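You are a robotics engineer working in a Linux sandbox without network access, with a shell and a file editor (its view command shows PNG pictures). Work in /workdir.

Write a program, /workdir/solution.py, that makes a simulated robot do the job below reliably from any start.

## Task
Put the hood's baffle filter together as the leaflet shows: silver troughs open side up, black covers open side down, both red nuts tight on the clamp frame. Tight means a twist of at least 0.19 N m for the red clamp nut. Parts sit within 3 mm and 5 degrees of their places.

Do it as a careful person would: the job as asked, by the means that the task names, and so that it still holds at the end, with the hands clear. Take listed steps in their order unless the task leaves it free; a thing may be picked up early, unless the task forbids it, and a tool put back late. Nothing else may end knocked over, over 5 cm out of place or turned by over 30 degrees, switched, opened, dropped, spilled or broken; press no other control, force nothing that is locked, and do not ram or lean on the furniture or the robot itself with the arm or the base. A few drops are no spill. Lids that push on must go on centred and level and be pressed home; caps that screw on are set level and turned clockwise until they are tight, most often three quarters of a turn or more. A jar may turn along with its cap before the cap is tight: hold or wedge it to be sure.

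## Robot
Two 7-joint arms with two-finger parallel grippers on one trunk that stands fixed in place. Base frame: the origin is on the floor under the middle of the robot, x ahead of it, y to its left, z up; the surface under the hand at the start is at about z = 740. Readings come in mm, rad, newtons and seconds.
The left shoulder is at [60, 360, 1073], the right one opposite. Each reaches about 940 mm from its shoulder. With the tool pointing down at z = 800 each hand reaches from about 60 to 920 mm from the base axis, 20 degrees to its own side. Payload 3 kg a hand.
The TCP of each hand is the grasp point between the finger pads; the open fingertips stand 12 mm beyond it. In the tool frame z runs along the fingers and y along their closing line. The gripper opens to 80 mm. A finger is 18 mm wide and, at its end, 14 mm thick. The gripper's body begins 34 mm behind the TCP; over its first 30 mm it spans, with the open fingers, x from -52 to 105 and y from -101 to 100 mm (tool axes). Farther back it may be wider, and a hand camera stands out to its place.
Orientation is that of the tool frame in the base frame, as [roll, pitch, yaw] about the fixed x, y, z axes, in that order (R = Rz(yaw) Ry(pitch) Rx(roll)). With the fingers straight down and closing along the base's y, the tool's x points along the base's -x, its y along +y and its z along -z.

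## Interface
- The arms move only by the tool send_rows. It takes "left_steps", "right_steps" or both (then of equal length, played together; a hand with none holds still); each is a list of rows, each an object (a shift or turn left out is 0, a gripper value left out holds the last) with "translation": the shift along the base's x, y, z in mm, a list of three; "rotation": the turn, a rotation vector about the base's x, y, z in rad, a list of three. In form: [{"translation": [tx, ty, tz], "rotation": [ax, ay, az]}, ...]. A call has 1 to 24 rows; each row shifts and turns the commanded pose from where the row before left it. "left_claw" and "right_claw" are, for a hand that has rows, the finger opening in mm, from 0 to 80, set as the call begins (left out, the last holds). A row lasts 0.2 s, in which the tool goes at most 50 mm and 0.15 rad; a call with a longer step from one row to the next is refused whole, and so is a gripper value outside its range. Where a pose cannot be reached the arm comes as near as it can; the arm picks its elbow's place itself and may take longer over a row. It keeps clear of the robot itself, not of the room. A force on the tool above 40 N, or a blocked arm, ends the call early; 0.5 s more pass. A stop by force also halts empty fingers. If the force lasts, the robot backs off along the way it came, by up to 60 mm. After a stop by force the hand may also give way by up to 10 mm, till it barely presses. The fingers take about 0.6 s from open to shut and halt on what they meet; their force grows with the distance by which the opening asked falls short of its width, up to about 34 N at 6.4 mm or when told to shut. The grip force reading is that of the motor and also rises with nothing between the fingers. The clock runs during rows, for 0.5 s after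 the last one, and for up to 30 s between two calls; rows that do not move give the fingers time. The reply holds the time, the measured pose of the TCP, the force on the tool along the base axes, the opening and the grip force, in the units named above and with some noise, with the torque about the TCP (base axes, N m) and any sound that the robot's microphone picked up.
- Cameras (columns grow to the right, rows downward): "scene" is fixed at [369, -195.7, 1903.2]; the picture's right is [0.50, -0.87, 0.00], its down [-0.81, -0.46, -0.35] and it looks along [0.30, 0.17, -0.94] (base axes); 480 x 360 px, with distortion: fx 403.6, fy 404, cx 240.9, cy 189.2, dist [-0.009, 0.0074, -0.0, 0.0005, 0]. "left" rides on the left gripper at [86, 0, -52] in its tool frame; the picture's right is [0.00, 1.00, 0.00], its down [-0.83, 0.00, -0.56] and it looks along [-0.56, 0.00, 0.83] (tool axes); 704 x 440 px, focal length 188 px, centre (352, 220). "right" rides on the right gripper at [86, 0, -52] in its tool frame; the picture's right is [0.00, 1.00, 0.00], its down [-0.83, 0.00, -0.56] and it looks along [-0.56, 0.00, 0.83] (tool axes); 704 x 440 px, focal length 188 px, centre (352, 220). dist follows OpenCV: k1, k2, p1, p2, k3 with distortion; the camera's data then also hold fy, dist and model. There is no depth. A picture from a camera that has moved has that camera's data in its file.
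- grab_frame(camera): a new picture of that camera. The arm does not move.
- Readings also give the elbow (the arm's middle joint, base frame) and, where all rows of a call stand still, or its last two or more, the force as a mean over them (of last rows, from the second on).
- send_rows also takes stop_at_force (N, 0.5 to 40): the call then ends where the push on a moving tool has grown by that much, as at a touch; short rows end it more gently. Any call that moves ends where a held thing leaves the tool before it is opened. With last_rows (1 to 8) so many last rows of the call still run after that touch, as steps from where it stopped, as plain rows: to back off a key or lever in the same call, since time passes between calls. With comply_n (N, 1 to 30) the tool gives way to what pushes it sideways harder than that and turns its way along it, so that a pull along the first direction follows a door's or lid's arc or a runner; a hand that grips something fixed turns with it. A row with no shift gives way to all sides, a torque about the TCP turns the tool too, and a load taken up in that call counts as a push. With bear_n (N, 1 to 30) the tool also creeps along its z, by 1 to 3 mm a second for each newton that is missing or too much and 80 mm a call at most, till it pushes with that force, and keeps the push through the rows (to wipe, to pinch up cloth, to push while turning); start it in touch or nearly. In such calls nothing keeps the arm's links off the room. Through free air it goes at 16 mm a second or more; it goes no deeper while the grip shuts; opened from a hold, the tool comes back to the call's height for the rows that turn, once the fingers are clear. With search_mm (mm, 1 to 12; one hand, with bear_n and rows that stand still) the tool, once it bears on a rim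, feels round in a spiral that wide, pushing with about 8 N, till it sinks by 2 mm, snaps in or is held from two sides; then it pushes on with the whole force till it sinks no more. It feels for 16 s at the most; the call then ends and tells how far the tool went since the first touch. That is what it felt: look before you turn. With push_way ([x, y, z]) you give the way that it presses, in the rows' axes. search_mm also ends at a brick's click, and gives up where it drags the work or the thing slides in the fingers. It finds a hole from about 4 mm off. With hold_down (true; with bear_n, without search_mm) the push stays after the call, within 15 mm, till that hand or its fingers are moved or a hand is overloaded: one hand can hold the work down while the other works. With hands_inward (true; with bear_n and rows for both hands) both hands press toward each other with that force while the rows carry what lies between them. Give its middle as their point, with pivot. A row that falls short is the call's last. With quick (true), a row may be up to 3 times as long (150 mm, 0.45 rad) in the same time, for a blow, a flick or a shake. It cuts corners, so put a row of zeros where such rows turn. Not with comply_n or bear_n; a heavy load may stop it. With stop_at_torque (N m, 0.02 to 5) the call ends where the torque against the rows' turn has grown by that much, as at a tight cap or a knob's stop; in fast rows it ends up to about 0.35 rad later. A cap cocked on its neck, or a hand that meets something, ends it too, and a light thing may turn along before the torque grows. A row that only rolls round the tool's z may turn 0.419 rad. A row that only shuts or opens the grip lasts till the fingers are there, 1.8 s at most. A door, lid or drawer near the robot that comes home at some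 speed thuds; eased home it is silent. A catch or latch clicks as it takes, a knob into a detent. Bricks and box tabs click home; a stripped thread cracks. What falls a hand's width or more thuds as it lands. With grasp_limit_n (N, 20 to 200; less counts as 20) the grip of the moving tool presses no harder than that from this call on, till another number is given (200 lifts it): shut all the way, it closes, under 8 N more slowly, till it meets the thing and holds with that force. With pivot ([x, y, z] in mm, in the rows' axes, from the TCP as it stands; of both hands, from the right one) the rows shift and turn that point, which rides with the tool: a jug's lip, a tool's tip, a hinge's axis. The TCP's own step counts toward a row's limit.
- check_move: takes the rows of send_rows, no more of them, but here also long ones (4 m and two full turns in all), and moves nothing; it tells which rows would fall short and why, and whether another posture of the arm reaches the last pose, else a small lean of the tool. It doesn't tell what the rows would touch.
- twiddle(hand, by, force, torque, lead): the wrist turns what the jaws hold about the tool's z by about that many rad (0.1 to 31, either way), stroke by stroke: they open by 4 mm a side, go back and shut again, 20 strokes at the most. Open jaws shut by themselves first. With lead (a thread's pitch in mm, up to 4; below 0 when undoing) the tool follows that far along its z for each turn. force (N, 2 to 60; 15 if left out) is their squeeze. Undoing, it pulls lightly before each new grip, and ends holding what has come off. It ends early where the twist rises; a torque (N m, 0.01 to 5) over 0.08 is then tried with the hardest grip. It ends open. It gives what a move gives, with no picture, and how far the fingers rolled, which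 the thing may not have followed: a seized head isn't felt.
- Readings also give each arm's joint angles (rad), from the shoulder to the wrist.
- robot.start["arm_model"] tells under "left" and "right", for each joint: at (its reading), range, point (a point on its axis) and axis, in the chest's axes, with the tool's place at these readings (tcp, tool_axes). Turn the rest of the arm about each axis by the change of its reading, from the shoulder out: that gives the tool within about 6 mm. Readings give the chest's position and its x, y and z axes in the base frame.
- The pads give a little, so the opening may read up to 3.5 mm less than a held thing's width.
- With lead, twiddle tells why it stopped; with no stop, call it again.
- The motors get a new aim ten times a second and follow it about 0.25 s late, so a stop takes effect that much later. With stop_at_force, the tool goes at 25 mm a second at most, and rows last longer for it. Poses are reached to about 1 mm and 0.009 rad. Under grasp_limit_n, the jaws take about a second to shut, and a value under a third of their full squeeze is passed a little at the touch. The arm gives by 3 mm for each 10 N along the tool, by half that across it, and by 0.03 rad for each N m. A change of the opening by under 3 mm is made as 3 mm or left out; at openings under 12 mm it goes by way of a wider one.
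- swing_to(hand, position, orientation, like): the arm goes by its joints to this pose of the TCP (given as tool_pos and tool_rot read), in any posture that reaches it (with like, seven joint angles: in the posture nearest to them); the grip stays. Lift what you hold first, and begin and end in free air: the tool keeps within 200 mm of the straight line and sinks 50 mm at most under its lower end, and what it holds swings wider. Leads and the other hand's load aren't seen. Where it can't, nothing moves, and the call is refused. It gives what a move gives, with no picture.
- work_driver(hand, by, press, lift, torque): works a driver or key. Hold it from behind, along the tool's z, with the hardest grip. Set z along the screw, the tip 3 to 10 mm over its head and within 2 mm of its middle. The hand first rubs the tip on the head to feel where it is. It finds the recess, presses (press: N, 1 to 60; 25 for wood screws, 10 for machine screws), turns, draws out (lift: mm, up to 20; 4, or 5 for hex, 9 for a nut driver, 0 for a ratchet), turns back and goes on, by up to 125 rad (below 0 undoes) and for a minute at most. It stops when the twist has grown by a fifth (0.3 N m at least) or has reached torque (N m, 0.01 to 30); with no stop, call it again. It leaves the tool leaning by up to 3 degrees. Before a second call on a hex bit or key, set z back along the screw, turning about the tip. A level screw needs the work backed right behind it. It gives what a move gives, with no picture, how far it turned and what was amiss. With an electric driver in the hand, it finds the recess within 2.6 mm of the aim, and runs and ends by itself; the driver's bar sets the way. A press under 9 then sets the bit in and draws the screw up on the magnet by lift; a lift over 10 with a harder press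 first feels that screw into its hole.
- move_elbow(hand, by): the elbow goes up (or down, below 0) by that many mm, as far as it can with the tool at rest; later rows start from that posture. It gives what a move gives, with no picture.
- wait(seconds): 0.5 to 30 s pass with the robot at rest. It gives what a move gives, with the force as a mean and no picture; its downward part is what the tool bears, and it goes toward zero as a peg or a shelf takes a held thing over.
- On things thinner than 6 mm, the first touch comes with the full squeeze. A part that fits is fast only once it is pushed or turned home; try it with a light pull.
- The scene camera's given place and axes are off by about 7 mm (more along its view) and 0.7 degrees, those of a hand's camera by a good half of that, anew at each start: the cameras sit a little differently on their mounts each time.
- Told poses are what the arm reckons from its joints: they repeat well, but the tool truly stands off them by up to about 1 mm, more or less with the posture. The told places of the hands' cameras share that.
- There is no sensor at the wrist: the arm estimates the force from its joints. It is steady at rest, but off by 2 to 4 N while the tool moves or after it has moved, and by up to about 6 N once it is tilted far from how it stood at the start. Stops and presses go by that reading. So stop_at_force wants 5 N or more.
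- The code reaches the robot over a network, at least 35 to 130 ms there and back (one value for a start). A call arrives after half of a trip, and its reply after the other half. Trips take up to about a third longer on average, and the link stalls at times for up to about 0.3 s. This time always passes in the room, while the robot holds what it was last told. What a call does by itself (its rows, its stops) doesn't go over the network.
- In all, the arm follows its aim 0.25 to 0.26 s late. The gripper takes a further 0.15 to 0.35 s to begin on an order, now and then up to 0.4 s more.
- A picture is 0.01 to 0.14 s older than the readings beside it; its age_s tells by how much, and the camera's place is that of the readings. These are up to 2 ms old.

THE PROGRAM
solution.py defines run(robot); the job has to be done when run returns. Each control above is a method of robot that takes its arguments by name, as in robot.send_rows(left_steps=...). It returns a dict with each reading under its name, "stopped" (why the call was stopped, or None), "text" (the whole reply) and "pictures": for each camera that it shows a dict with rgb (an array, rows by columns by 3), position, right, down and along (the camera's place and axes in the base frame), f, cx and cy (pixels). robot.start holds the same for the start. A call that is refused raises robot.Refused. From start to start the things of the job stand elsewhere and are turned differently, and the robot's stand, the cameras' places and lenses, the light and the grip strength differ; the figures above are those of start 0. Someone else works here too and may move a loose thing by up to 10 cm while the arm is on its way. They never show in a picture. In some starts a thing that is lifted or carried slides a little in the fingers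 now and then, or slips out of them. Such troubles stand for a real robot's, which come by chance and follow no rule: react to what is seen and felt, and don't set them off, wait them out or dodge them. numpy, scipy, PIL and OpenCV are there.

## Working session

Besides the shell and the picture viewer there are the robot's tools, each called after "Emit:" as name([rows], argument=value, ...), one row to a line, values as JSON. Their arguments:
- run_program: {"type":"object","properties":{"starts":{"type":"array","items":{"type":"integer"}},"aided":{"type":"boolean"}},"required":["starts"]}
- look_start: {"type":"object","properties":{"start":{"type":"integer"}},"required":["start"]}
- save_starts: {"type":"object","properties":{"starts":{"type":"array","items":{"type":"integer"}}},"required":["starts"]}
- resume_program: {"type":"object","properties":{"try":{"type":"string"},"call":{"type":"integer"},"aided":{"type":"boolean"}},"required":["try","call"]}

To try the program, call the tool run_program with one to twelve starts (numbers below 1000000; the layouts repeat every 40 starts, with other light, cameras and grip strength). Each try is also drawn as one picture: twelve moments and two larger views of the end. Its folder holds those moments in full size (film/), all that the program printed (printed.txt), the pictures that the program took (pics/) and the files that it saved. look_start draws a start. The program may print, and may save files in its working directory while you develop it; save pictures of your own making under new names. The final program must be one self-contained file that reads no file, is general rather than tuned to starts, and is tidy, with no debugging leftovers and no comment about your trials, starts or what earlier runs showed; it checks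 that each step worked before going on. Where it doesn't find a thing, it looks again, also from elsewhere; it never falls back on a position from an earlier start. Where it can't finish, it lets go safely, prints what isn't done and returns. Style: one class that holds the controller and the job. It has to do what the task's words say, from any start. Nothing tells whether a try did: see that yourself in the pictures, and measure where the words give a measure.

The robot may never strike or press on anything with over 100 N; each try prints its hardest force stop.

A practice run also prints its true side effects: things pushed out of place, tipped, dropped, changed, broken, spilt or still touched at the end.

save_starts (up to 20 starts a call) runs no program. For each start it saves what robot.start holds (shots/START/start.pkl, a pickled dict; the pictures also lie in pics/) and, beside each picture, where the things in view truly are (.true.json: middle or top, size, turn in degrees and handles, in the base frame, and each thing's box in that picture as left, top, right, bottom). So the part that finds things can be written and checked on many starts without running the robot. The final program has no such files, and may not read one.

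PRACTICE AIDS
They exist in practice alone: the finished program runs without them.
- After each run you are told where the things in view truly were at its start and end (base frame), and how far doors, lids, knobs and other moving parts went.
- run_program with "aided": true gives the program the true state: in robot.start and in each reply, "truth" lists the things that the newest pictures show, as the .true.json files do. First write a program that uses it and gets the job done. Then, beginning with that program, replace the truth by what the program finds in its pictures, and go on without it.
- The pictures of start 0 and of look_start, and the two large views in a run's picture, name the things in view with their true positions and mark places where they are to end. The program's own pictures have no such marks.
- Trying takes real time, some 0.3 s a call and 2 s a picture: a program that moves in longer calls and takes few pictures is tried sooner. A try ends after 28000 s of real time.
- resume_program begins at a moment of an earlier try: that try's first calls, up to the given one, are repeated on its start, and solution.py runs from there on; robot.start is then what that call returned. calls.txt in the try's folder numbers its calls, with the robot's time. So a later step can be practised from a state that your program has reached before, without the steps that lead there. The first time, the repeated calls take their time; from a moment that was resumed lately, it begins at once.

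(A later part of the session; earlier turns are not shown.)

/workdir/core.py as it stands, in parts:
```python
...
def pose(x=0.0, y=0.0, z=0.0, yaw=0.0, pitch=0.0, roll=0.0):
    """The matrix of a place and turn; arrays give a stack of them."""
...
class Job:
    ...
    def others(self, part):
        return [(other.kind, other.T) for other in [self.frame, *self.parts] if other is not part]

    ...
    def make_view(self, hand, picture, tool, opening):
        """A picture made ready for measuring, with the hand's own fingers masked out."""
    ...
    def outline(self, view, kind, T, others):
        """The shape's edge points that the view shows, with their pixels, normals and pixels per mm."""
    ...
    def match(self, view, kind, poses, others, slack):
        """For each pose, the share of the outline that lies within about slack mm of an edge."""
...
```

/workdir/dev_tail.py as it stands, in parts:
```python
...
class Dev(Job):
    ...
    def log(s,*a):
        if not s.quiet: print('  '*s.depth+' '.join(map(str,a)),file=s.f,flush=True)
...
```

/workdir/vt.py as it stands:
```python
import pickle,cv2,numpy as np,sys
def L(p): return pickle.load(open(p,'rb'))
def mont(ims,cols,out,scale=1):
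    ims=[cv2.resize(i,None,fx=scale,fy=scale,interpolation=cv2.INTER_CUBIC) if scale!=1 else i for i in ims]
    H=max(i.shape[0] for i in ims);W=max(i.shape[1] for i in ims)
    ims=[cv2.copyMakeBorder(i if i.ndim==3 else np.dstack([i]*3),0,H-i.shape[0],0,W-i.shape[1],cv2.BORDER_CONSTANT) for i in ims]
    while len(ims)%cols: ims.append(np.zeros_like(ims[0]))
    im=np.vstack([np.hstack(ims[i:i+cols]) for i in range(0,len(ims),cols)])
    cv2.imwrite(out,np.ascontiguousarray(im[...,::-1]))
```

```bash
cd /workdir && cat > lg.py <<'E'
import sys,re
# lg.py run from to [v]
run,a,b=sys.argv[1],int(sys.argv[2]),int(sys.argv[3]); mode=sys.argv[4] if len(sys.argv)>4 else ''
n=0
for l in open(f'runs/{run}/log.txt'):
    m=re.match(r'\s*(?:#|fit p)(\d+)',l)
    if m: n=int(m.group(1))
    if not a<=n<=b: continue
    l=l.strip()
    if l.startswith('#'):
        if mode=='f': continue
        if mode!='v':
            l=re.sub(r' e \[.*?\]','',l); l=re.sub(r' q3 \S+','',l); l=re.sub(r' ey \S+','',l); l=re.sub(r' t\d+ send_','',l); l=re.sub(r' tz \S+','',l); l=re.sub(r' q7 \S+','',l)
    if l.startswith(('> approach','> check_seat','> set_in','> screw')): l=' '.join(l.split()[:4])
    if mode!='v' and re.match(r'(frame|trough|cover|nut|clamp) ',l) and mode!='m': continue
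    l=re.sub(r' p-?0\.0 r-?0\.0','',l).replace("'",'').replace('stop_at_force: 7','saf').replace('share ','s').replace('TRUE ','').replace('fit ','').replace(', ',',')
    print(re.sub(r' +',' ',l)[:190])
E
python lg.py 021_start0 116 275
```

```text
p116 trough (789.3 275.8 740.0|y91.0) s0.71 d[-0.7 0.8 -0. ] yaw -0.0 tilt 0
< approach FAILED
< pick FAILED
> pick left trough grip(40.0 -19.3 19.5|y180.0) at(789.3 275.8 740.0|y91.0)
> approach left trough
#117 l3 (809.1 318.6 860.6|y-89.2 p-0.2 r-0.1) o 18.4 F [0.0,-2.3,-0.1] {left_claw: 18}
p118 trough (789.0 275.7 740.0|y90.7) s0.80 d[-1. 0.7 -0. ] yaw -0.3 tilt 0
#119 l4 (808.9 318.4 796.2|y-89.2 p-0.2 r-0.1) o 18.4 F [1.0,-1.2,3.0]
p120 trough (789.1 275.3 740.0|y90.7) s0.88 d[-0.9 0.3 0. ] yaw -0.3 tilt 0
#121 l4 (807.8 315.1 779.2|y-89.8 p-0.2 r-0.1) o 18.4 F [0.9,-0.6,-0.3]
#122 l3 (808.2 315.2 779.5|y-89.2 p-0.2 r0.1) o 18.4 F [1.3,0.7,0.5]
#123 l5 (807.8 315.2 759.7|y-89.2 p-0.2 r0.0) o 18.4 F [0.8,-1.2,3.5] {saf}
#124 l1 (807.8 315.2 759.9|y-89.2 p-0.2 r0.1) o 2.2 F [1.0,-1.0,3.6] {left_claw: 0}
#125 l6 (808.3 315.6 811.2|y-89.2 p-0.2 r0.1) o 2.2 F [-0.2,-1.8,-0.3]
p126 trough (789.2 275.0 791.0|y90.6 p0.5 r-0.0) s0.63 d[-1.8 -1. -1. ] yaw -0.4 tilt 1
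> set_in left trough
#127 l17 (561.1 61.1 814.5|y-89.2 p-0.1 r0.1) o 2.2 F [2.9,-0.8,0.0]
#128 l17 (560.8 61.2 814.4|y-6.3 p0.2 r0.2) o 2.2 F [2.0,-1.4,-1.0]
#129 l6 (610.0 -13.0 814.4|y-6.2 p0.1 r-0.0) o 2.2 F [1.3,-0.4,0.5]
p130 trough (648.4 -37.0 793.9|y173.6 p1.0 r0.1) s0.78 d[ 1.2 -1. -1.1] yaw -0.4 tilt 2
p130 frame (686.4 39.9 740.0|y-96.2) s0.76 d[0.4 0.9 0. ] yaw -0.2 tilt 0
#131 l4 (640.5 -15.4 815.1|y-6.2 p0.8 r0.1) o 2.2 F [-0.8,-0.7,-1.0]
#132 l4 (640.4 -15.9 789.4|y-6.2 p0.8 r0.1) o 2.2 F [1.8,0.1,-1.0]
#133 l3 (639.8 -16.5 788.8|y-5.9 p1.3 r-0.1) o 2.2 F [0.9,-1.9,-0.1]
#134 l3 (639.7 -16.6 789.1|y-6.3 p0.8 r0.2) o 2.2 F [2.2,-0.6,1.2]
#135 l3 (639.1 -16.9 789.4|y-5.9 p0.9 r0.2) o 2.2 F [0.3,-2.6,1.2]
p136 trough (676.8 -40.2 768.9|y174.2 p-0.2 r-0.1) s0.68 d[ 0.8 -0.2 -0.1] yaw 0.2 tilt 2
p136 frame (686.4 40.0 740.0|y-96.2) s0.48 d[0.4 1. 0. ] yaw -0.2 tilt 0
#137 l3 (640.3 -17.1 788.2|y-6.4 p0.8 r-0.0) o 2.2 F [-0.2,-1.5,0.6]
p138 trough (678.1 -40.5 767.7|y173.8 p-0.2 r0.2) s0.68 d[ 1.2 -0.5 -0.3] yaw -0.2 tilt 2
p138 frame (686.5 40.0 740.0|y-96.2) s0.59 d[0.5 1. 0. ] yaw -0.2 tilt 0
#139 l3 (640.4 -16.7 778.4|y-6.4 p0.8 r-0.0) o 2.2 F [-0.8,-1.3,-0.5] {saf}
p140 trough (677.7 -40.3 757.4|y174.0 p-0.6 r0.2) s0.72 d[ 0.8 -0.2 -0.6] yaw -0.0 tilt 2
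p140 frame (686.5 40.0 740.0|y-96.2) s0.56 d[0.5 1. 0. ] yaw -0.2 tilt 0
#141 l3 (640.1 -16.7 771.7|y-6.4 p0.8 r-0.0) o 2.2 F [0.2,-1.4,0.5] {saf}
p142 trough (677.3 -40.2 751.1|y173.9 p-0.7 r0.2) s0.65 d[ 0.4 -0.2 0.1] yaw -0.1 tilt 2
p142 frame (686.5 40.1 740.0|y-96.3) s0.53 d[0.5 1.1 0. ] yaw -0.3 tilt 0
#143 l1 (640.1 -16.8 771.7|y-6.4 p0.8 r-0.0) o 12.2 F [0.1,-1.3,1.2] {left_claw: 12}
> check_seat left trough
#144 l5 (640.0 -16.9 797.0|y-6.4 p0.8 r-0.0) o 12.2 F [0.6,-1.7,-1.4]
#145 l4 (640.0 -16.8 849.9|y-6.4 p0.8 r-0.1) o 69.6 F [-0.2,-0.3,-0.8] {left_claw: 70}
p146 frame (686.0 39.6 740.0|y-96.2) s0.73 d[-0. 0.6 0. ] yaw -0.2 tilt 0
p146 trough (677.4 -40.9 744.0|y173.8) s0.67 d[0.4 1.1 0. ] yaw -0.2 tilt 0
p146 trough (676.8 -41.2 745.3|y173.8 p-0.7 r1.2) s0.73 d[-0.1 1. 1.3] yaw -0.2 tilt 0
> pick left cover grip(-14.0 0.0 16.0|y0.0) at(754.0 439.0 740.0|y3.0)
> approach left cover
#147 l13 (741.9 439.9 855.6|y2.8 p-0.1 r-0.1) o 53.6 F [0.2,-3.6,0.5] {left_claw: 54}
p148 cover (752.2 438.3 740.0|y2.8) s0.85 d[-0.8 0.3 -0. ] yaw -0.2 tilt 0
#149 l4 (739.8 438.4 791.6|y2.8 p-0.1 r-0.1) o 53.6 F [1.1,0.1,-0.2]
p150 cover (752.2 438.2 740.0|y2.7) s0.83 d[-0.8 0.2 -0. ] yaw -0.3 tilt 0
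#151 l4 (738.6 437.8 775.9|y2.8 p-0.1 r-0.1) o 53.6 F [-0.2,0.0,2.6]
#152 l5 (738.5 437.7 756.1|y2.8 p-0.1 r-0.1) o 53.6 F [0.2,1.0,0.7] {saf}
#153 l1 (738.1 438.3 756.0|y2.3 p-0.1 r-0.1) o 39.5 F [0.6,0.6,0.4] {left_claw: 0}
#154 l6 (737.9 437.8 808.2|y2.3 p0.0 r-0.1) o 39.5 F [0.1,-1.4,-3.1]
p155 cover (752.1 438.1 791.3|y2.5 p-0.5 r-0.0) s0.81 d[ 0.1 0.1 -0.7] yaw -0.5 tilt 0
> set_in left cover
#156 l16 (649.1 98.5 811.2|y-6.7 p0.4 r-0.1) o 39.5 F [1.2,-0.6,-0.2]
p157 cover (663.2 96.9 794.1|y-6.6 p-0.2 r-0.0) s0.85 d[ 0.1 -0.1 -0.9] yaw -0.6 tilt 1
p157 frame (685.3 38.6 740.0|y-96.2) s0.59 d[-0.7 -0.4 0. ] yaw -0.2 tilt 0
#158 l4 (678.4 94.7 810.3|y-6.7 p0.4 r-0.1) o 39.5 F [0.5,0.2,-0.8]
#159 l4 (678.5 94.5 784.7|y-6.7 p0.4 r-0.1) o 39.5 F [1.8,-1.0,0.9]
#160 l3 (677.0 94.0 784.8|y-6.2 p0.4 r-0.1) o 39.5 F [1.3,-1.3,0.6]
p161 cover (691.1 92.3 767.9|y-6.1 p0.1 r-0.0) s0.81 d[ 0.1 0.3 -1.1] yaw -1.1 tilt 1
p161 frame (685.4 38.6 740.0|y-96.2) s0.63 d[-0.6 -0.4 0. ] yaw -0.2 tilt 0
#162 l4 (677.3 94.3 769.9|y-6.3 p0.4 r-0.1) o 39.5 F [1.6,-0.3,0.3] {saf}
p163 cover (690.4 92.6 753.0|y-6.0) s0.86 d[-1.6 0.6 -1. ] yaw 0.0 tilt 1
p163 frame (685.5 38.3 740.0|y-96.2) s0.66 d[-0.5 -0.7 0. ] yaw -0.2 tilt 0
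#164 l1 (677.3 94.3 770.0|y-6.2 p0.4 r-0.1) o 47.5 F [1.3,-0.7,1.2] {left_claw: 47}
> check_seat left cover
#165 l5 (677.3 94.0 795.8|y-6.2 p0.4 r-0.1) o 47.5 F [0.6,-1.9,-2.2]
#166 l4 (677.2 94.0 849.9|y-6.2 p0.4 r0.0) o 70.6 F [1.1,-0.7,-2.1] {left_claw: 70}
p167 frame (684.6 39.3 740.0|y-96.1) s0.80 d[-1.4 0.3 0. ] yaw -0.1 tilt 0
p167 cover (689.4 92.7 751.0|y-6.0) s0.66 d[-2.6 0.7 0. ] yaw -0.0 tilt 0
p167 cover (690.5 91.7 749.6|y-6.0 p-1.2 r-8.5) s0.92 d[-1.5 0.8 -1.4] yaw 0.0 tilt 0
< UNSEATED
> pick left cover grip(-14.0 0.0 16.0|y0.0) at(690.5 91.7 749.6|y-6.0 p-1.2 r-8.5)
> approach left cover
#168 l4 (677.9 96.1 864.7|y-6.3 p-1.4 r-8.6) o 54.5 F [1.1,-3.2,1.1] {left_claw: 54}
p169 cover (690.7 91.2 747.9|y-6.1 p-1.3 r-8.1) s0.85 d[-1.4 0.1 -3.1] yaw -0.1 tilt 0
#170 l4 (677.2 95.2 799.2|y-6.3 p-1.6 r-8.2) o 54.5 F [-0.7,-1.0,3.1]
p171 cover (691.5 92.2 748.7|y-6.0 p-0.8 r-3.2) s0.90 d[-0.6 0.6 -2.4] yaw -0.0 tilt 0
#172 l4 (678.3 94.5 784.4|y-6.0 p-0.9 r-3.1) o 54.5 F [0.9,-1.6,-0.3]
#173 l3 (678.0 94.8 784.5|y-6.0 p-0.9 r-3.2) o 54.5 F [0.1,-0.4,0.8]
#174 l6 (677.7 94.6 764.5|y-6.0 p-0.9 r-3.2) o 54.5 F [0.5,-1.2,1.7] {saf}
#175 l1 (677.7 94.6 764.7|y-6.0 p-0.9 r-3.2) o 39.7 F [0.3,-1.2,1.7] {left_claw: 0}
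#176 l5 (677.7 94.9 808.1|y-6.0 p-0.9 r-3.2) o 39.7 F [0.3,-0.6,-0.8]
p177 cover (691.4 92.7 793.1|y-6.3 p-0.4 r-3.2) s0.72 d[ 0.3 1. -0.9] yaw -0.3 tilt 0
> set_in left cover
#178 l4 (648.7 98.2 808.6|y-5.9 p-0.6 r0.1) o 39.7 F [1.9,-2.1,-1.1]
p179 cover (662.1 97.0 793.7|y-6.2 p-0.2 r0.1) s0.81 d[ 0.1 1. -1.3] yaw -0.2 tilt 3
p179 frame (685.3 38.6 740.0|y-96.3) s0.62 d[-0.7 -0.4 0. ] yaw -0.3 tilt 0
#180 l4 (679.7 93.8 808.9|y-6.4 p-0.6 r-0.2) o 39.7 F [0.0,-0.5,-0.8]
#181 l4 (679.4 94.2 782.5|y-6.4 p-0.6 r-0.2) o 39.7 F [0.9,-0.9,0.1]
#182 l3 (678.1 93.0 783.5|y-6.0 p-0.4 r0.2) o 39.7 F [1.9,-0.9,-0.6]
#183 l3 (677.9 93.9 783.1|y-5.9 p-0.5 r0.1) o 39.7 F [0.7,-2.4,0.0]
#184 l3 (677.7 93.5 783.6|y-5.9 p-0.2 r-0.1) o 39.7 F [-0.7,-0.4,0.3]
p185 cover (690.7 92.0 768.8|y-6.1 p0.2 r-0.0) s0.68 d[-0.3 1. -0.2] yaw -0.1 tilt 3
p185 frame (685.4 38.4 740.0|y-96.3) s0.60 d[-0.6 -0.6 0. ] yaw -0.3 tilt 0
#186 l3 (678.5 93.1 782.5|y-6.0 p-0.2 r-0.1) o 39.7 F [0.3,-1.8,0.5]
#187 l3 (678.4 93.9 782.5|y-6.4 p-0.3 r-0.1) o 39.7 F [1.1,0.2,-1.2]
#188 l3 (678.5 93.9 782.7|y-6.3 p-0.7 r0.1) o 39.7 F [0.5,-1.3,-1.0]
#189 l3 (678.5 93.8 782.9|y-5.7 p-0.3 r-0.2) o 39.7 F [0.1,-0.7,-1.1]
#190 l3 (678.1 93.3 783.3|y-6.1 p-0.6 r0.0) o 39.7 F [0.7,-1.0,-2.6]
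p191 cover (690.2 92.0 768.7|y-6.3 p-0.2 r0.1) s0.75 d[-1.9 1. -0.3] yaw -0.3 tilt 3
p191 frame (685.3 38.6 740.0|y-96.3) s0.67 d[-0.7 -0.4 0. ] yaw -0.3 tilt 0
#192 l3 (678.9 94.0 782.8|y-6.1 p-0.1 r-0.2) o 39.7 F [-0.5,-0.9,0.1]
p193 cover (689.8 93.0 768.2|y-6.2 p0.2 r-0.1) s0.76 d[-2.2 1. -0.8] yaw -0.2 tilt 3
p193 frame (685.3 38.4 740.0|y-96.3) s0.66 d[-0.7 -0.6 0. ] yaw -0.3 tilt 0
#194 l3 (679.6 93.0 782.6|y-6.2 p-0.5 r-0.0) o 39.7 F [1.2,-1.2,0.5]
#195 l3 (680.1 93.3 782.5|y-6.2 p-0.5 r-0.0) o 39.7 F [0.0,0.5,0.3]
p196 cover (693.8 91.8 767.8|y-6.5 p0.0 r0.1) s0.76 d[-0.2 0.8 -1.2] yaw -0.5 tilt 3
p196 frame (685.3 38.7 740.0|y-96.3) s0.62 d[-0.7 -0.3 0. ] yaw -0.3 tilt 0
#197 l3 (678.3 93.2 783.2|y-6.2 p-0.2 r-0.4) o 39.7 F [2.3,-0.6,-0.6]
#198 l3 (678.0 93.6 782.8|y-6.1 p-0.5 r0.3) o 39.7 F [0.2,-1.1,1.4]
#199 l3 (677.7 94.2 782.5|y-6.1 p-0.4 r-0.3) o 39.7 F [1.0,-1.4,0.4]
#200 l3 (677.1 93.6 783.3|y-5.8 p-0.5 r-0.4) o 39.7 F [1.5,-0.3,-0.3]
#201 l3 (677.9 93.4 782.2|y-6.1 p-0.6 r0.1) o 39.7 F [0.5,-0.5,-1.0]
#202 l3 (677.2 94.4 782.7|y-5.8 p-0.6 r0.1) o 39.7 F [0.0,-2.1,0.1]
#203 l3 (677.6 93.6 782.2|y-5.8 p-0.5 r0.1) o 39.7 F [1.7,-1.3,-0.4]
p204 cover (691.3 92.5 767.6|y-6.2 p0.0 r0.3) s0.70 d[ 0.3 0.4 -1.4] yaw -0.2 tilt 3
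p204 frame (685.5 39.0 740.0|y-96.3) s0.64 d[-0.5 -0. 0. ] yaw -0.3 tilt 0
#205 l4 (677.5 93.9 768.8|y-5.9 p-0.8 r-0.3) o 39.6 F [-0.4,-2.0,-1.6] {saf}
p206 cover (690.1 92.5 753.9|y-6.2 p0.2 r-0.1) s0.79 d[-0.8 0.5 -1.1] yaw -0.2 tilt 3
p206 frame (685.4 38.6 740.0|y-96.2) s0.60 d[-0.6 -0.4 0. ] yaw -0.2 tilt 0
#207 l1 (677.5 93.9 768.8|y-5.9 p-0.7 r-0.3) o 46.6 F [-0.5,-2.1,-0.8] {left_claw: 47}
> check_seat left cover
#208 l5 (677.9 93.8 793.7|y-5.9 p-0.7 r-0.3) o 46.6 F [0.3,0.7,0.1]
#209 l4 (677.4 93.4 850.6|y-5.9 p-0.7 r-0.3) o 69.6 F [1.1,0.4,-1.1] {left_claw: 70}
p210 frame (684.7 39.1 740.0|y-96.2) s0.81 d[-1.3 0.1 0. ] yaw -0.2 tilt 0
p210 cover (689.5 92.7 751.0|y-6.5) s0.65 d[-1.5 0.7 0. ] yaw -0.5 tilt 0
p210 cover (690.6 92.3 748.2|y-6.2 p-1.5 r-0.4) s0.96 d[-0.6 0.4 -2.8] yaw -0.2 tilt 0
< UNSEATED
> pick left cover grip(-14.0 0.0 16.0|y0.0) at(690.6 92.3 748.2|y-6.2 p-1.5 r-0.4)
> approach left cover
#211 l3 (677.9 94.2 864.0|y-6.4 p-1.4 r-0.4) o 53.6 F [0.1,-1.7,-1.7] {left_claw: 54}
p212 cover (691.6 92.4 747.5|y-6.2 p-1.5 r-0.5) s0.96 d[ 0.4 0.4 -3.5] yaw -0.2 tilt 0
#213 l4 (678.9 94.9 799.3|y-6.4 p-1.4 r-0.4) o 53.6 F [0.2,-0.2,1.3]
p214 cover (692.9 92.1 747.1|y-6.8 p-1.7 r-0.4) s0.81 d[ 1.7 0.2 -3.9] yaw -0.8 tilt 0
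#215 l4 (678.0 93.7 783.5|y-6.9 p-2.1 r-0.5) o 53.6 F [1.8,0.0,1.5]
#216 l3 (678.5 93.6 783.0|y-6.8 p-1.6 r-0.5) o 53.6 F [1.2,-1.9,0.9]
#217 l6 (678.1 93.6 762.3|y-6.8 p-1.6 r-0.5) o 53.6 F [0.2,-0.4,1.8] {saf}
#218 l1 (678.1 93.7 762.3|y-6.8 p-1.6 r-0.4) o 39.6 F [-0.1,-0.7,1.8] {left_claw: 0}
#219 l5 (678.2 93.7 807.1|y-6.8 p-1.5 r-0.5) o 39.6 F [0.3,-0.5,-2.9]
p220 cover (690.1 92.3 793.8|y-7.0 p-1.5 r-0.5) s0.76 d[-2.1 0.4 -2.2] yaw -1.0 tilt 0
> set_in left cover
#221 l4 (650.2 97.3 808.3|y-6.1 p-0.1 r-0.2) o 39.6 F [1.7,-0.1,0.6]
p222 cover (663.6 96.4 794.5|y-6.3 p0.2 r-0.2) s0.78 d[ 0.7 1.4 -2.5] yaw -1.3 tilt 1
p222 frame (685.3 38.1 740.0|y-96.1) s0.55 d[-0.7 0.1 0. ] yaw -0.1 tilt 0
#223 l4 (678.7 93.0 808.2|y-6.1 p-0.7 r-0.2) o 39.6 F [-0.5,-0.3,-1.2]
#224 l4 (678.5 92.9 782.3|y-6.1 p-0.5 r-0.2) o 39.6 F [0.6,-0.9,-0.1]
#225 l3 (678.1 92.8 781.8|y-6.1 p-0.1 r0.2) o 39.6 F [2.0,-2.9,-0.4]
#226 l3 (677.3 92.4 781.8|y-5.8 p-0.2 r0.2) o 39.6 F [-0.4,-1.7,1.8]
p227 cover (690.9 91.3 768.0|y-6.0 p0.2 r0.2) s0.74 d[-0.1 0.3 -2. ] yaw -1.0 tilt 1
p227 frame (685.2 38.4 740.0|y-96.1) s0.64 d[-0.8 0.4 0. ] yaw -0.1 tilt 0
#228 l3 (677.6 93.0 782.1|y-6.2 p-0.6 r-0.3) o 39.6 F [-0.6,-1.6,0.6]
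#229 l3 (677.4 93.6 781.9|y-5.8 p-0.4 r-0.0) o 39.6 F [-0.6,-1.0,0.4]
#230 l3 (677.4 93.2 781.4|y-5.8 p-0.4 r-0.0) o 39.6 F [0.8,-0.6,0.1]
p231 cover (689.8 91.8 769.1|y-5.8 p0.8 r0.0) s0.84 d[-1.1 0.7 -0.9] yaw -0.8 tilt 1
p231 frame (685.2 38.2 740.0|y-96.2) s0.64 d[-0.8 0.2 0. ] yaw -0.2 tilt 0
#232 l3 (678.2 93.3 781.1|y-6.2 p-1.1 r-0.2) o 39.6 F [1.8,-0.6,-1.0]
#233 l3 (678.6 93.0 780.3|y-6.2 p-1.1 r-0.2) o 39.6 F [-0.7,-0.4,-1.7]
#234 l3 (678.3 93.7 780.1|y-6.2 p-1.1 r-0.2) o 39.6 F [-0.3,-1.3,0.7]
p235 cover (690.1 92.3 768.1|y-6.2 p-0.0 r-0.1) s0.84 d[-1.9 0.3 -0.9] yaw -0.2 tilt 0
p235 frame (685.4 38.2 740.0|y-96.2) s0.58 d[-0.6 0.2 0. ] yaw -0.2 tilt 0
#236 l3 (679.7 93.2 780.4|y-6.1 p-1.1 r-0.2) o 39.6 F [-1.0,-2.6,-0.3]
#237 l3 (679.4 93.5 780.3|y-6.1 p-1.3 r0.3) o 39.6 F [-0.2,-1.1,-1.6]
#238 l3 (679.4 93.4 780.0|y-6.4 p-0.9 r0.1) o 39.6 F [-0.1,-3.7,0.1]
p239 cover (692.6 92.2 767.9|y-6.3 p0.3 r0.2) s0.87 d[-0.4 0.2 -1.1] yaw -0.3 tilt 1
p239 frame (685.4 38.2 740.0|y-96.2) s0.64 d[-0.6 0.2 0. ] yaw -0.2 tilt 0
#240 l3 (678.0 93.4 779.8|y-6.4 p-1.2 r-0.3) o 39.6 F [1.1,-0.7,-0.3]
p241 cover (689.3 92.3 767.8|y-6.1 p-0.1 r-0.2) s0.87 d[-1.7 1.3 -0.2] yaw -0.1 tilt 0
p241 frame (685.5 38.0 740.0|y-96.3) s0.61 d[-0.5 -0. 0. ] yaw -0.3 tilt 0
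#242 l4 (677.9 93.5 764.9|y-6.4 p-1.1 r-0.3) o 39.6 F [0.9,-1.0,0.2] {saf}
p243 cover (691.2 91.8 752.7|y-6.2 p0.1 r-0.2) s0.86 d[ 0.2 0.8 -1.3] yaw -0.2 tilt 1
p243 frame (685.5 37.9 740.0|y-96.2) s0.63 d[-0.5 -0.1 0. ] yaw -0.2 tilt 0
#244 l5 (678.3 93.2 788.0|y-6.4 p-1.2 r-0.3) o 39.6 F [0.9,-0.3,-1.0]
p245 cover (691.5 91.6 776.1|y-6.4 p0.2 r-0.2) s0.84 d[-0.4 0.6 -0.9] yaw -0.4 tilt 1
p245 frame (684.8 38.5 740.0|y-96.1) s0.53 d[-1.2 0.5 0. ] yaw -0.1 tilt 0
#246 l3 (678.3 93.3 806.7|y-6.4 p-1.5 r-0.0) o 39.6 F [0.8,-1.4,-2.0]
#247 l4 (678.7 93.2 780.4|y-6.4 p-1.5 r-0.0) o 39.6 F [0.4,-1.0,1.3]
#248 l3 (677.9 93.9 780.0|y-6.0 p-1.6 r-0.1) o 39.6 F [0.4,-0.7,-0.4]
#249 l3 (676.8 94.2 779.8|y-5.9 p-1.4 r-0.2) o 39.6 F [2.5,-1.1,0.3]
#250 l3 (677.1 93.7 780.1|y-5.9 p-1.4 r-0.3) o 39.6 F [0.9,-0.6,-0.4]
p251 cover (689.6 92.1 767.9|y-5.9 p-0.1 r-0.2) s0.83 d[-0.4 0.1 -1.1] yaw -0.9 tilt 0
p251 frame (684.9 38.2 740.0|y-96.2) s0.55 d[-1.1 0.2 0. ] yaw -0.2 tilt 0
#252 l3 (678.3 94.1 780.5|y-6.3 p-1.4 r-0.4) o 39.6 F [-0.3,-1.7,0.7]
#253 l3 (678.1 93.3 779.6|y-6.4 p-1.1 r0.1) o 39.6 F [0.2,-1.4,-0.9]
#254 l3 (678.1 93.4 780.4|y-6.2 p-1.4 r-0.4) o 39.6 F [1.0,-1.4,-1.0]
p255 cover (691.4 91.7 768.4|y-6.3 p-0.0 r-0.2) s0.82 d[-0.6 0.7 -0.6] yaw -0.3 tilt 0
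p255 frame (684.6 38.1 740.0|y-96.3) s0.61 d[-1.4 0.1 0. ] yaw -0.3 tilt 0
#256 l3 (676.9 93.2 780.7|y-6.1 p-1.2 r-0.0) o 39.6 F [1.7,0.0,0.5]
p257 cover (689.2 92.1 768.6|y-6.0 p0.1 r0.1) s0.86 d[-0.8 1.1 -0.4] yaw 0.0 tilt 1
p257 frame (684.9 38.2 740.0|y-96.3) s0.58 d[-1.1 0.2 0. ] yaw -0.3 tilt 0
#258 l3 (678.7 93.2 779.6|y-6.6 p-1.1 r-0.0) o 39.6 F [1.2,0.0,0.5]
#259 l3 (678.7 93.0 780.2|y-6.2 p-1.2 r-0.1) o 39.6 F [1.7,-0.2,-0.5]
p260 cover (692.1 91.4 768.1|y-6.2 p0.2 r0.1) s0.87 d[ 0.1 0.4 -0.9] yaw -0.2 tilt 1
p260 frame (684.9 38.2 740.0|y-96.4) s0.55 d[-1.1 0.2 0. ] yaw -0.4 tilt 0
#261 l3 (678.4 93.5 780.2|y-6.5 p-1.6 r-0.1) o 39.6 F [1.8,0.0,1.0]
#262 l3 (676.9 93.8 779.7|y-6.5 p-1.6 r-0.1) o 39.6 F [1.9,-1.2,0.3]
#263 l3 (677.5 93.9 780.2|y-6.3 p-1.2 r-0.5) o 39.6 F [1.8,-1.0,-0.7]
#264 l3 (677.3 92.8 780.1|y-6.4 p-1.6 r-0.3) o 39.6 F [1.1,-0.7,-0.8]
#265 l3 (677.7 93.8 779.4|y-6.4 p-1.4 r0.1) o 39.6 F [0.9,0.1,-0.2]
p266 cover (690.0 92.3 767.4|y-6.3 p-0.1 r0.2) s0.86 d[-1. 0.3 -0.6] yaw -0.3 tilt 0
p266 frame (685.0 38.3 740.0|y-96.2) s0.63 d[-1. 0.3 0. ] yaw -0.2 tilt 0
#267 l4 (677.4 93.6 765.6|y-6.4 p-1.3 r0.1) o 39.6 F [0.9,-0.5,0.3] {saf}
p268 cover (689.6 92.4 753.4|y-6.3 p-0.1 r0.2) s0.85 d[-1.5 0.4 -0.6] yaw -0.3 tilt 1
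p268 frame (685.1 38.2 740.0|y-96.2) s0.62 d[-0.9 0.2 0. ] yaw -0.2 tilt 0
#269 l1 (677.5 93.6 765.8|y-6.4 p-1.3 r0.1) o 46.6 F [0.9,-0.5,1.2] {left_claw: 47}
> check_seat left cover
#270 l5 (677.7 93.6 790.5|y-6.4 p-1.3 r0.1) o 46.6 F [-0.4,-0.4,-3.1]
#271 l4 (677.6 93.6 851.0|y-6.4 p-1.3 r0.1) o 69.6 F [1.0,-0.9,-1.4] {left_claw: 70}
p272 frame (684.6 38.8 740.0|y-96.2) s0.77 d[-1.4 0.9 0. ] yaw -0.2 tilt 0
p272 cover (689.3 92.3 751.0|y-5.9) s0.61 d[-1.7 0.3 0. ] yaw 0.1 tilt 0
p272 cover (689.5 91.1 748.7|y-6.2 p-0.5 r-8.4) s0.87 d[-1.5 0.2 -2.3] yaw -0.2 tilt 0
< UNSEATED
> pick left cover grip(-14.0 0.0 16.0|y0.0) at(689.5 91.1 748.7|y-6.2 p-0.5 r-8.4)
> approach left cover
#273 l4 (676.8 95.6 865.5|y-6.3 p-0.8 r-8.4) o 53.6 F [0.4,-1.2,0.9] {left_claw: 54}
p274 cover (689.6 90.3 748.4|y-6.2 p-1.2 r-9.5) s0.71 d[-1.4 -0.5 -2.7] yaw -0.2 tilt 0
#275 l4 (676.9 95.0 800.7|y-6.3 p-1.5 r-9.5) o 53.6 F [-0.4,-0.4,1.4]
```

```bash
cd /workdir && cat > ov.py <<'E'
from core import *
import core,pickle,sys
from vt import L,mont
def txt(T):
    e=np.degrees(Rotation.from_matrix(T[:3,:3]).as_euler('xyz')); return '(%.1f %.1f %.1f|y%.1f p%.1f r%.1f)'%(*T[:3,3],e[2],e[1],e[0])
_M={}
def metas(run):
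    if run not in _M: _M[run]={m['n']:m for m in L(f'runs/{run}/meta.pkl')}
    return _M[run]
_S=L('shots/0/start.pkl')
def get(run,n,j=None):
    m=metas(run)[n]; j=j or Job(SimpleNamespace(start=_S)); j.mount[m['hand']]=m['mount']
    rgb=cv2.imread(f'runs/{run}/p{n:04d}.png')[...,::-1].copy()
    v=j.make_view(m['hand'],{**m['pic'],'rgb':rgb},m['tool'],m['opening']); v.rgb=rgb; v.n=n
    P=[SimpleNamespace(kind=k,T=T.copy(),seat=s) for k,T,s in m['parts']]
    if P: j.frame,j.parts=P[0],P[1:]
    return j,v,m
def draw(j,v,items,others=(),s=2,crop=None,gamma=1):
    im=(255*(v.rgb/255.)**gamma).astype(np.uint8)
    im=cv2.resize(im,None,fx=s,fy=s,interpolation=cv2.INTER_CUBIC); A=[]
    for k,T in items:
        for a in j.outline(v,k,T,[o for o in [*items,*others] if o[1] is not T]).pixels:
            A.append(a); cv2.circle(im,tuple(np.round((a+.5)*s-.5).astype(int)),0 if s<3 else 1,(255,0,0),-1)
    if crop is True:
        A=np.array(A); crop=(*np.maximum(A.min(0)-12,0).astype(int),*(A.max(0)+12).astype(int))
    if crop: im=im[crop[1]*s:crop[3]*s,crop[0]*s:crop[2]*s]
    return im[::-1,::-1]
E
python - <<'E'
import os,sys; os.chdir('/workdir'); sys.path.insert(0,'.')
from ov import *
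j,v,m=get('021_start0',210)
T=pose(691.1,92.2,751,np.radians(-6.2)); T2=pose(690.6,92.3,748.2,np.radians(-6.2),np.radians(-1.5))
c=(270,60,440,400)
mont([draw(j,v,[],s=4,crop=c,gamma=.6),draw(j,v,[('cover',T)],j.others(None)[:1],s=4,crop=c,gamma=.6),draw(j,v,[('cover',T2)],s=4,crop=c,gamma=.6)],3,'v/a.png')
E
```

```text
(no output)
```

View /workdir/v/a.png

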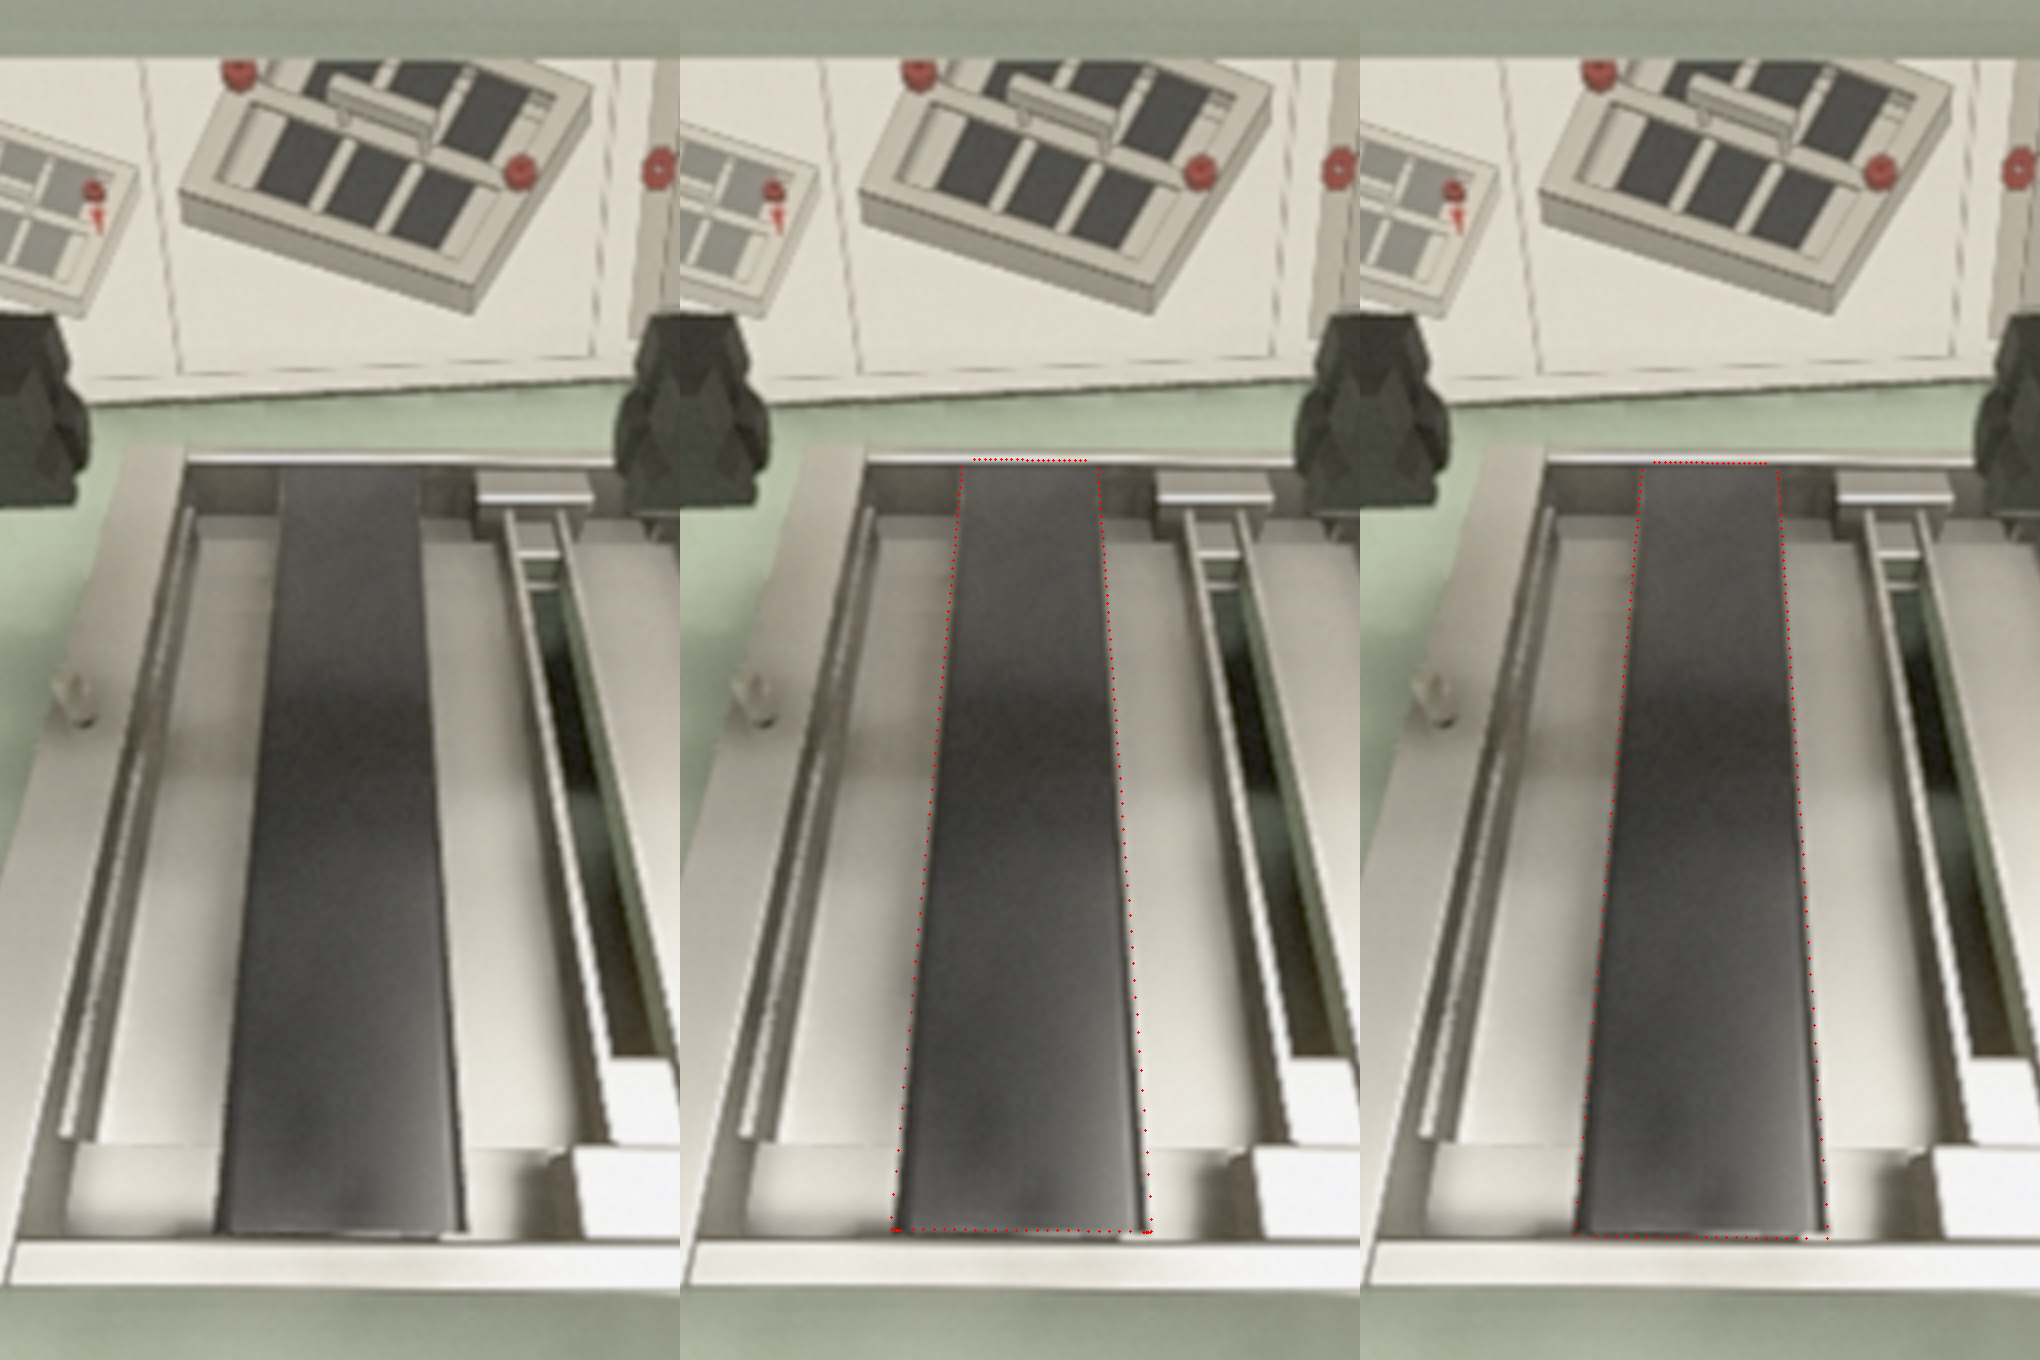

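```bash
cd /workdir && python lg.py 021_start10 39 60; python lg.py 021_start10 80 140 f | cut -c1-120;  python lg.py 021_start10 205 219 v
```

```text
#39 l11 (460.9 242.1 857.8|y11.7 p0.4 r-0.3) o 17.6 F [0.1,-2.2,-0.1] {left_claw: 18}
p40 trough (468.7 263.1 740.0|y12.8) s0.80 d[-0.3 0.1 -0. ] yaw -0.2 tilt 0
#41 l4 (464.1 243.8 793.5|y12.5 p0.5 r-0.2) o 17.6 F [1.0,0.0,0.4]
p42 trough (469.0 263.3 740.0|y12.9) s0.83 d[-0. 0.3 0. ] yaw -0.1 tilt 0
#43 l4 (464.3 242.2 776.3|y13.0) o 17.6 F [0.2,1.0,0.3]
#44 l3 (463.8 242.3 777.1|y13.4) o 17.6 F [-1.5,0.3,0.3]
#45 l6 (463.4 242.2 756.0|y13.4) o 17.6 F [0.7,0.8,-0.5] {saf}
#46 l1 (463.3 242.2 756.0|y12.9) o 2.4 F [0.5,-0.2,0.2] {left_claw: 0}
#47 l6 (463.4 242.6 807.4|y12.9) o 2.4 F [1.2,1.2,-0.6]
p48 trough (469.4 263.6 791.0|y13.1 p1.0 r0.0) s0.88 d[-0.5 1.6 0. ] yaw 0.1 tilt 0
> set_in left trough
#49 l21 (697.3 68.8 809.8|y-90.3 p-0.8 r-0.1) o 2.4 F [-0.9,1.1,-0.7]
p50 trough (716.8 58.1 792.9|y-90.2 p0.2 r-0.1) s0.83 d[ 0.8 0.1 -1.1] yaw -0.2 tilt 1
p50 frame (629.8 26.0 740.0|y179.6) s0.78 d[-0.2 1. 0. ] yaw -0.4 tilt 0
#51 l4 (692.5 39.0 810.9|y-90.7 p-0.9 r-0.2) o 2.4 F [-0.2,-0.7,-0.3]
#52 l4 (692.2 38.7 785.2|y-90.7 p-0.9 r-0.1) o 2.4 F [0.0,4.1,-2.2]
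#53 l3 (691.3 37.0 784.6|y-90.8 p-0.8 r-0.1) o 2.4 F [-0.5,0.5,-0.4]
#54 l3 (691.6 36.5 785.2|y-90.8 p-0.9 r-0.1) o 0.0 F [-0.4,-0.9,1.0]
>> stopped in row 3 (left hand): the held thing left the tool; the commanded pose is now the measured one
#55 l3 (691.4 36.5 784.8|y-90.5 p-0.9 r-0.1) o 0.0 F [-0.1,-0.7,1.1]
> recover
> survey
#57 l6 (691.5 36.5 859.8|y-90.5 p-0.9 r-0.1) o 0.0 F [-0.5,-1.0,-1.1]
#58 t103 swing l0 (691.7 36.7 859.8|y-90.5 p-0.9 r-0.2) o 0.0 F [-1.5,-0.9,1.0]
#59 l14 (539.9 370.4 1229.4|y-0.0 p-0.2 r0.2) o 0.0 F [-0.6,-1.5,-0.6]
#60 l11 (679.6 240.1 1039.8|y68.6 p0.0 r0.3) o 20.0 F [-0.2,-0.6,0.0] {left_claw: 20,right_claw: 20}
#60 r11 (680.6 -240.7 1039.5|y-68.7 p0.2 r-0.0) o 20.2 F [2.0,1.8,2.1] {left_claw: 20,right_claw: 20}
mat [580,-800,220,1075] leaflet (967.0 -14.0 740.0|y0.0)
< approach FAILED
< pick FAILED
> pick right trough grip(-10.0 19.2 16.5|y0.0) at(547.0 217.0 740.0|y93.0)
> approach right trough
p88 trough (550.2 215.1 740.0|y94.1) s1.00 d[1.2 0.1 0. ] yaw 0.1 tilt 0
p90 trough (550.1 215.5 740.0|y94.1) s0.98 d[1.1 0.5 0. ] yaw 0.1 tilt 0
p95 trough (550.1 215.9 792.9|y94.2) s0.97 d[ 1.1 -0.1 -0.1] yaw 0.2 tilt 0
> set_in right trough
p97 trough (715.8 -5.8 792.0|y90.1 p-0.0 r0.1) s0.97 d[0.9 0.2 0. ] yaw 0.1 tilt 0
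p97 frame (629.7 25.7 740.0|y179.6) s0.68 d[-0.3 0.7 0. ] yaw -0.4 tilt 0
p106 trough (710.7 25.0 768.1|y89.7 p0.1 r-0.2) s0.93 d[0.7 0. 0.1] yaw -0.3 tilt 0
p106 frame (629.9 25.6 740.0|y179.7) s0.69 d[-0.1 0.6 0. ] yaw -0.3 tilt 0
p108 trough (710.9 25.3 758.2|y89.7 p0.1 r-0.2) s0.96 d[0.9 0.3 0.2] yaw -0.3 tilt 0
p108 frame (630.2 25.6 740.0|y179.7) s0.63 d[0.2 0.6 0. ] yaw -0.3 tilt 0
>> stopped in row 2 (right hand): the force on the tool changed by as much as was asked; the commanded pose now lies on 
p110 trough (711.7 25.6 758.0|y89.7 p0.2 r-0.2) s0.96 d[ 0.7 -0.4 -0. ] yaw -0.3 tilt 0
p110 frame (630.4 25.6 740.0|y179.7) s0.69 d[0.4 0.6 0. ] yaw -0.3 tilt 0
p112 trough (710.9 25.9 776.3|y89.7 p-0.0 r-0.2) s0.92 d[ 0.9 -0.1 0.3] yaw -0.3 tilt 0
p112 frame (630.4 25.7 740.0|y179.7) s0.79 d[0.4 0.7 0. ] yaw -0.3 tilt 0
p120 trough (711.2 25.5 768.0|y89.8 p-0.1 r0.1) s0.97 d[ 1.2 -0.6 0. ] yaw -0.2 tilt 0
p120 frame (630.4 25.6 740.0|y179.8) s0.74 d[0.4 0.6 0. ] yaw -0.2 tilt 0
p122 trough (710.9 25.5 758.5|y89.8 p-0.1 r0.1) s0.96 d[ 0.9 -0.5 0.5] yaw -0.2 tilt 0
p122 frame (630.3 25.5 740.0|y179.7) s0.62 d[0.3 0.5 0. ] yaw -0.3 tilt 0
>> stopped in row 3 (right hand): the force on the tool changed by as much as was asked; the commanded pose now lies on 
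p124 trough (711.5 25.5 757.9|y89.6 p0.4 r-0.1) s0.94 d[ 0.5 -0.4 -0.1] yaw -0.4 tilt 0
p124 frame (630.2 25.6 740.0|y179.7) s0.63 d[0.2 0.6 0. ] yaw -0.3 tilt 0
p126 trough (711.2 25.2 776.2|y89.7 p0.1 r0.1) s0.92 d[1.2 0.2 0.2] yaw -0.3 tilt 0
p126 frame (629.9 25.7 740.0|y179.8) s0.66 d[-0.1 0.7 0. ] yaw -0.2 tilt 0
p132 trough (710.8 24.9 767.5|y89.8 p0.0 r0.1) s0.96 d[ 0.9 -0.1 0.5] yaw -0.2 tilt 0
p132 frame (630.1 25.6 740.0|y179.8) s0.70 d[0.1 0.6 0. ] yaw -0.2 tilt 0
p134 trough (710.7 25.1 757.9|y89.8 p0.2 r-0.0) s0.95 d[ 0.7 0.1 -0.1] yaw -0.2 tilt 0
p134 frame (630.3 25.7 740.0|y179.7) s0.75 d[0.3 0.7 0. ] yaw -0.3 tilt 0
>> stopped in row 3 (right hand): the force on the tool changed by as much as was asked; the commanded pose now lies on 
p136 trough (711.4 25.2 758.1|y89.8 p0.2 r0.1) s0.95 d[0.4 0.3 0.1] yaw -0.2 tilt 0
p136 frame (630.4 25.7 740.0|y179.7) s0.68 d[0.4 0.7 0. ] yaw -0.3 tilt 0
p138 trough (711.2 24.9 775.7|y89.9 p0.0 r0.1) s0.91 d[ 1.2 -0.1 -0.3] yaw -0.1 tilt 0
p138 frame (630.3 25.6 740.0|y179.8) s0.76 d[0.3 0.6 0. ] yaw -0.2 tilt 0
> recover
> set_down
#205 t305 send_ r7 (529.8 203.7 859.9|y93.6 p0.1 r0.1) e [-1.2 -0.3 -0.1] o 18.4 F [0.9,0.4,2.6] tz 0.12 q3 0.31 q7 -0.62 ey -165
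> survey
#206 t307 swing r0 (529.8 203.6 860.0|y93.7 p0.1 r0.2) e [-1.2 -0.4 0. ] o 18.4 F [-1.2,1.2,3.3] tz -0.01 q3 0.08 q7 -0.72 ey -145
#207 t311 send_ r19 (540.0 -450.2 1230.0|y-0.1 p0.1 r0.0) e [ 0. -0.2 0. ] o 18.4 F [-0.9,0.4,1.0] tz 0.1 q3 -0.40 q7 -0.10 ey -391
#208 t314 send_ l11 (681.4 241.6 1039.8|y68.2 p0.1 r0.5) e [ 1.4 1.6 -0.2] o 20.0 F [-0.5,-2.0,0.6] tz -0.05 q3 0.81 q7 1.58 ey 395 {left_claw: 20,right_claw: 20}
#208 t314 send_ r11 (679.4 -240.4 1039.9|y-68.8) e [-0.6 -0.4 -0.1] o 18.4 F [0.2,2.4,2.2] tz 0.11 q3 -0.21 q7 1.35 ey -314 {left_claw: 20,right_claw: 20}
#211 t318 send_ l20 (692.2 333.1 1039.8|y-69.4 p0.0 r0.5) e [ 2.2 3.1 -0.2] o 20.0 F [-1.0,-1.1,0.5] tz 0.13 q3 1.20 q7 -0.79 ey 480 {left_claw: 20,right_claw: 20}
#211 t318 send_ r20 (690.8 -330.6 1040.2|y68.8 p-0.1 r0.1) e [ 0.8 -0.6 0.2] o 18.4 F [2.6,1.0,2.2] tz 0.17 q3 -0.01 q7 -1.16 ey -351 {left_claw: 20,right_claw: 20}
#214 t321 send_ l11 (496.5 307.6 1040.1|y-13.5 p-0.1 r0.8) e [46.5 7.6 0.1] o 20.0 F [0.0,-0.2,0.9] tz -0.02 q3 2.19 q7 0.25 ey 485 {left_claw: 20,right_claw: 20}
#214 t321 send_ r11 (492.8 -306.2 1040.8|y12.2 p-0.5 r-0.2) e [42.8 -6.2 0.8] o 18.4 F [-0.1,1.3,2.1] tz -0.02 q3 -0.02 q7 -0.08 ey -362 {left_claw: 20,right_claw: 20}
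>> the left forearm leant on something,up to 44 N
>> stopped in row 9 (left hand): the arm was blocked; the commanded pose is now the measured one
#217 t323 send_ l8 (499.1 309.6 1054.3|y-12.4 p0.2 r1.4) e [ -40.9 -60.4 -175.7] o 20.0 F [0.5,-0.5,0.6] tz 0.1 q3 2.25 q7 0.25 ey 478
#217 t323 send_ r8 (498.0 -318.3 1056.5|y11.7 p-0.4 r-0.1) e [ -42. 131.7 -173.5] o 18.4 F [0.6,0.6,2.0] tz 0.4 q3 -0.03 q7 -0.10 ey -365
>> the left forearm leant on something,up to 54 N
>> hardest press of base,trunk or arm so far: 44 N
>> stopped in row 2 (left hand): the arm was blocked; the commanded pose is now the measured one
mat [580,-638,217,1075] leaflet (967.0 -14.0 740.0|y0.0)
frame None (631.0 25.0 740.0|y180.0)
clamp None (787.0 -404.0 740.0|y84.0)
nut None (736.0 -224.0 740.0|y0.0)
nut None (637.0 -203.0 740.0|y0.0)
trough None (547.0 214.0 740.0|y93.0)
trough None (715.0 226.0 740.0|y87.0)
trough None (781.0 307.0 740.0|y87.0)
cover None (619.0 361.0 740.0|y171.0)
cover None (541.0 -410.0 740.0|y96.0)
cover None (718.0 463.0 740.0|y15.0)
> pick right trough grip(-10.0 19.2 16.5|y0.0) at(547.0 214.0 740.0|y93.0)
> approach right trough
#218 t333 send_ r15 (525.9 174.4 867.2|y88.4 p-0.1 r-0.1) e [ -2.4 -28.6 10.7] o 18.4 F [0.2,1.6,2.7] tz 0.3 q3 0.31 q7 -0.54 ey -183 {right_claw: 18}
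>> right hand out of reach,approached as far as the arm can: row 13 (row 13: the arm would meet the other arm; short by 25.0 mm and 0.07 rad)
>> hardest press of base,trunk or arm so far: 44 N
p219 trough (548.8 215.7 740.0|y93.6) s0.97 d[ 0.8 -0.3 0. ] yaw -0.4 tilt 0
```

```bash
cd /workdir && python - <<'E'
import os,sys; os.chdir('/workdir'); sys.path.insert(0,'.')
from ov import *
ims=[]
for n,T in ((193,pose(689.8,93,768.2,*np.radians([-6.2,.2,-.1]))),(196,pose(693.8,91.8,767.8,*np.radians([-6.5,0,.1]))),(155,pose(752.1,438.1,791.3,*np.radians([2.5,-.5,0])))):
    j,v,m=get('021_start0',n)
    ims.append(draw(j,v,[('cover',T)],s=3,crop=(250,20,460,400),gamma=.7))
mont(ims,3,'v/a.png')
E
```

```text
(no output)
```

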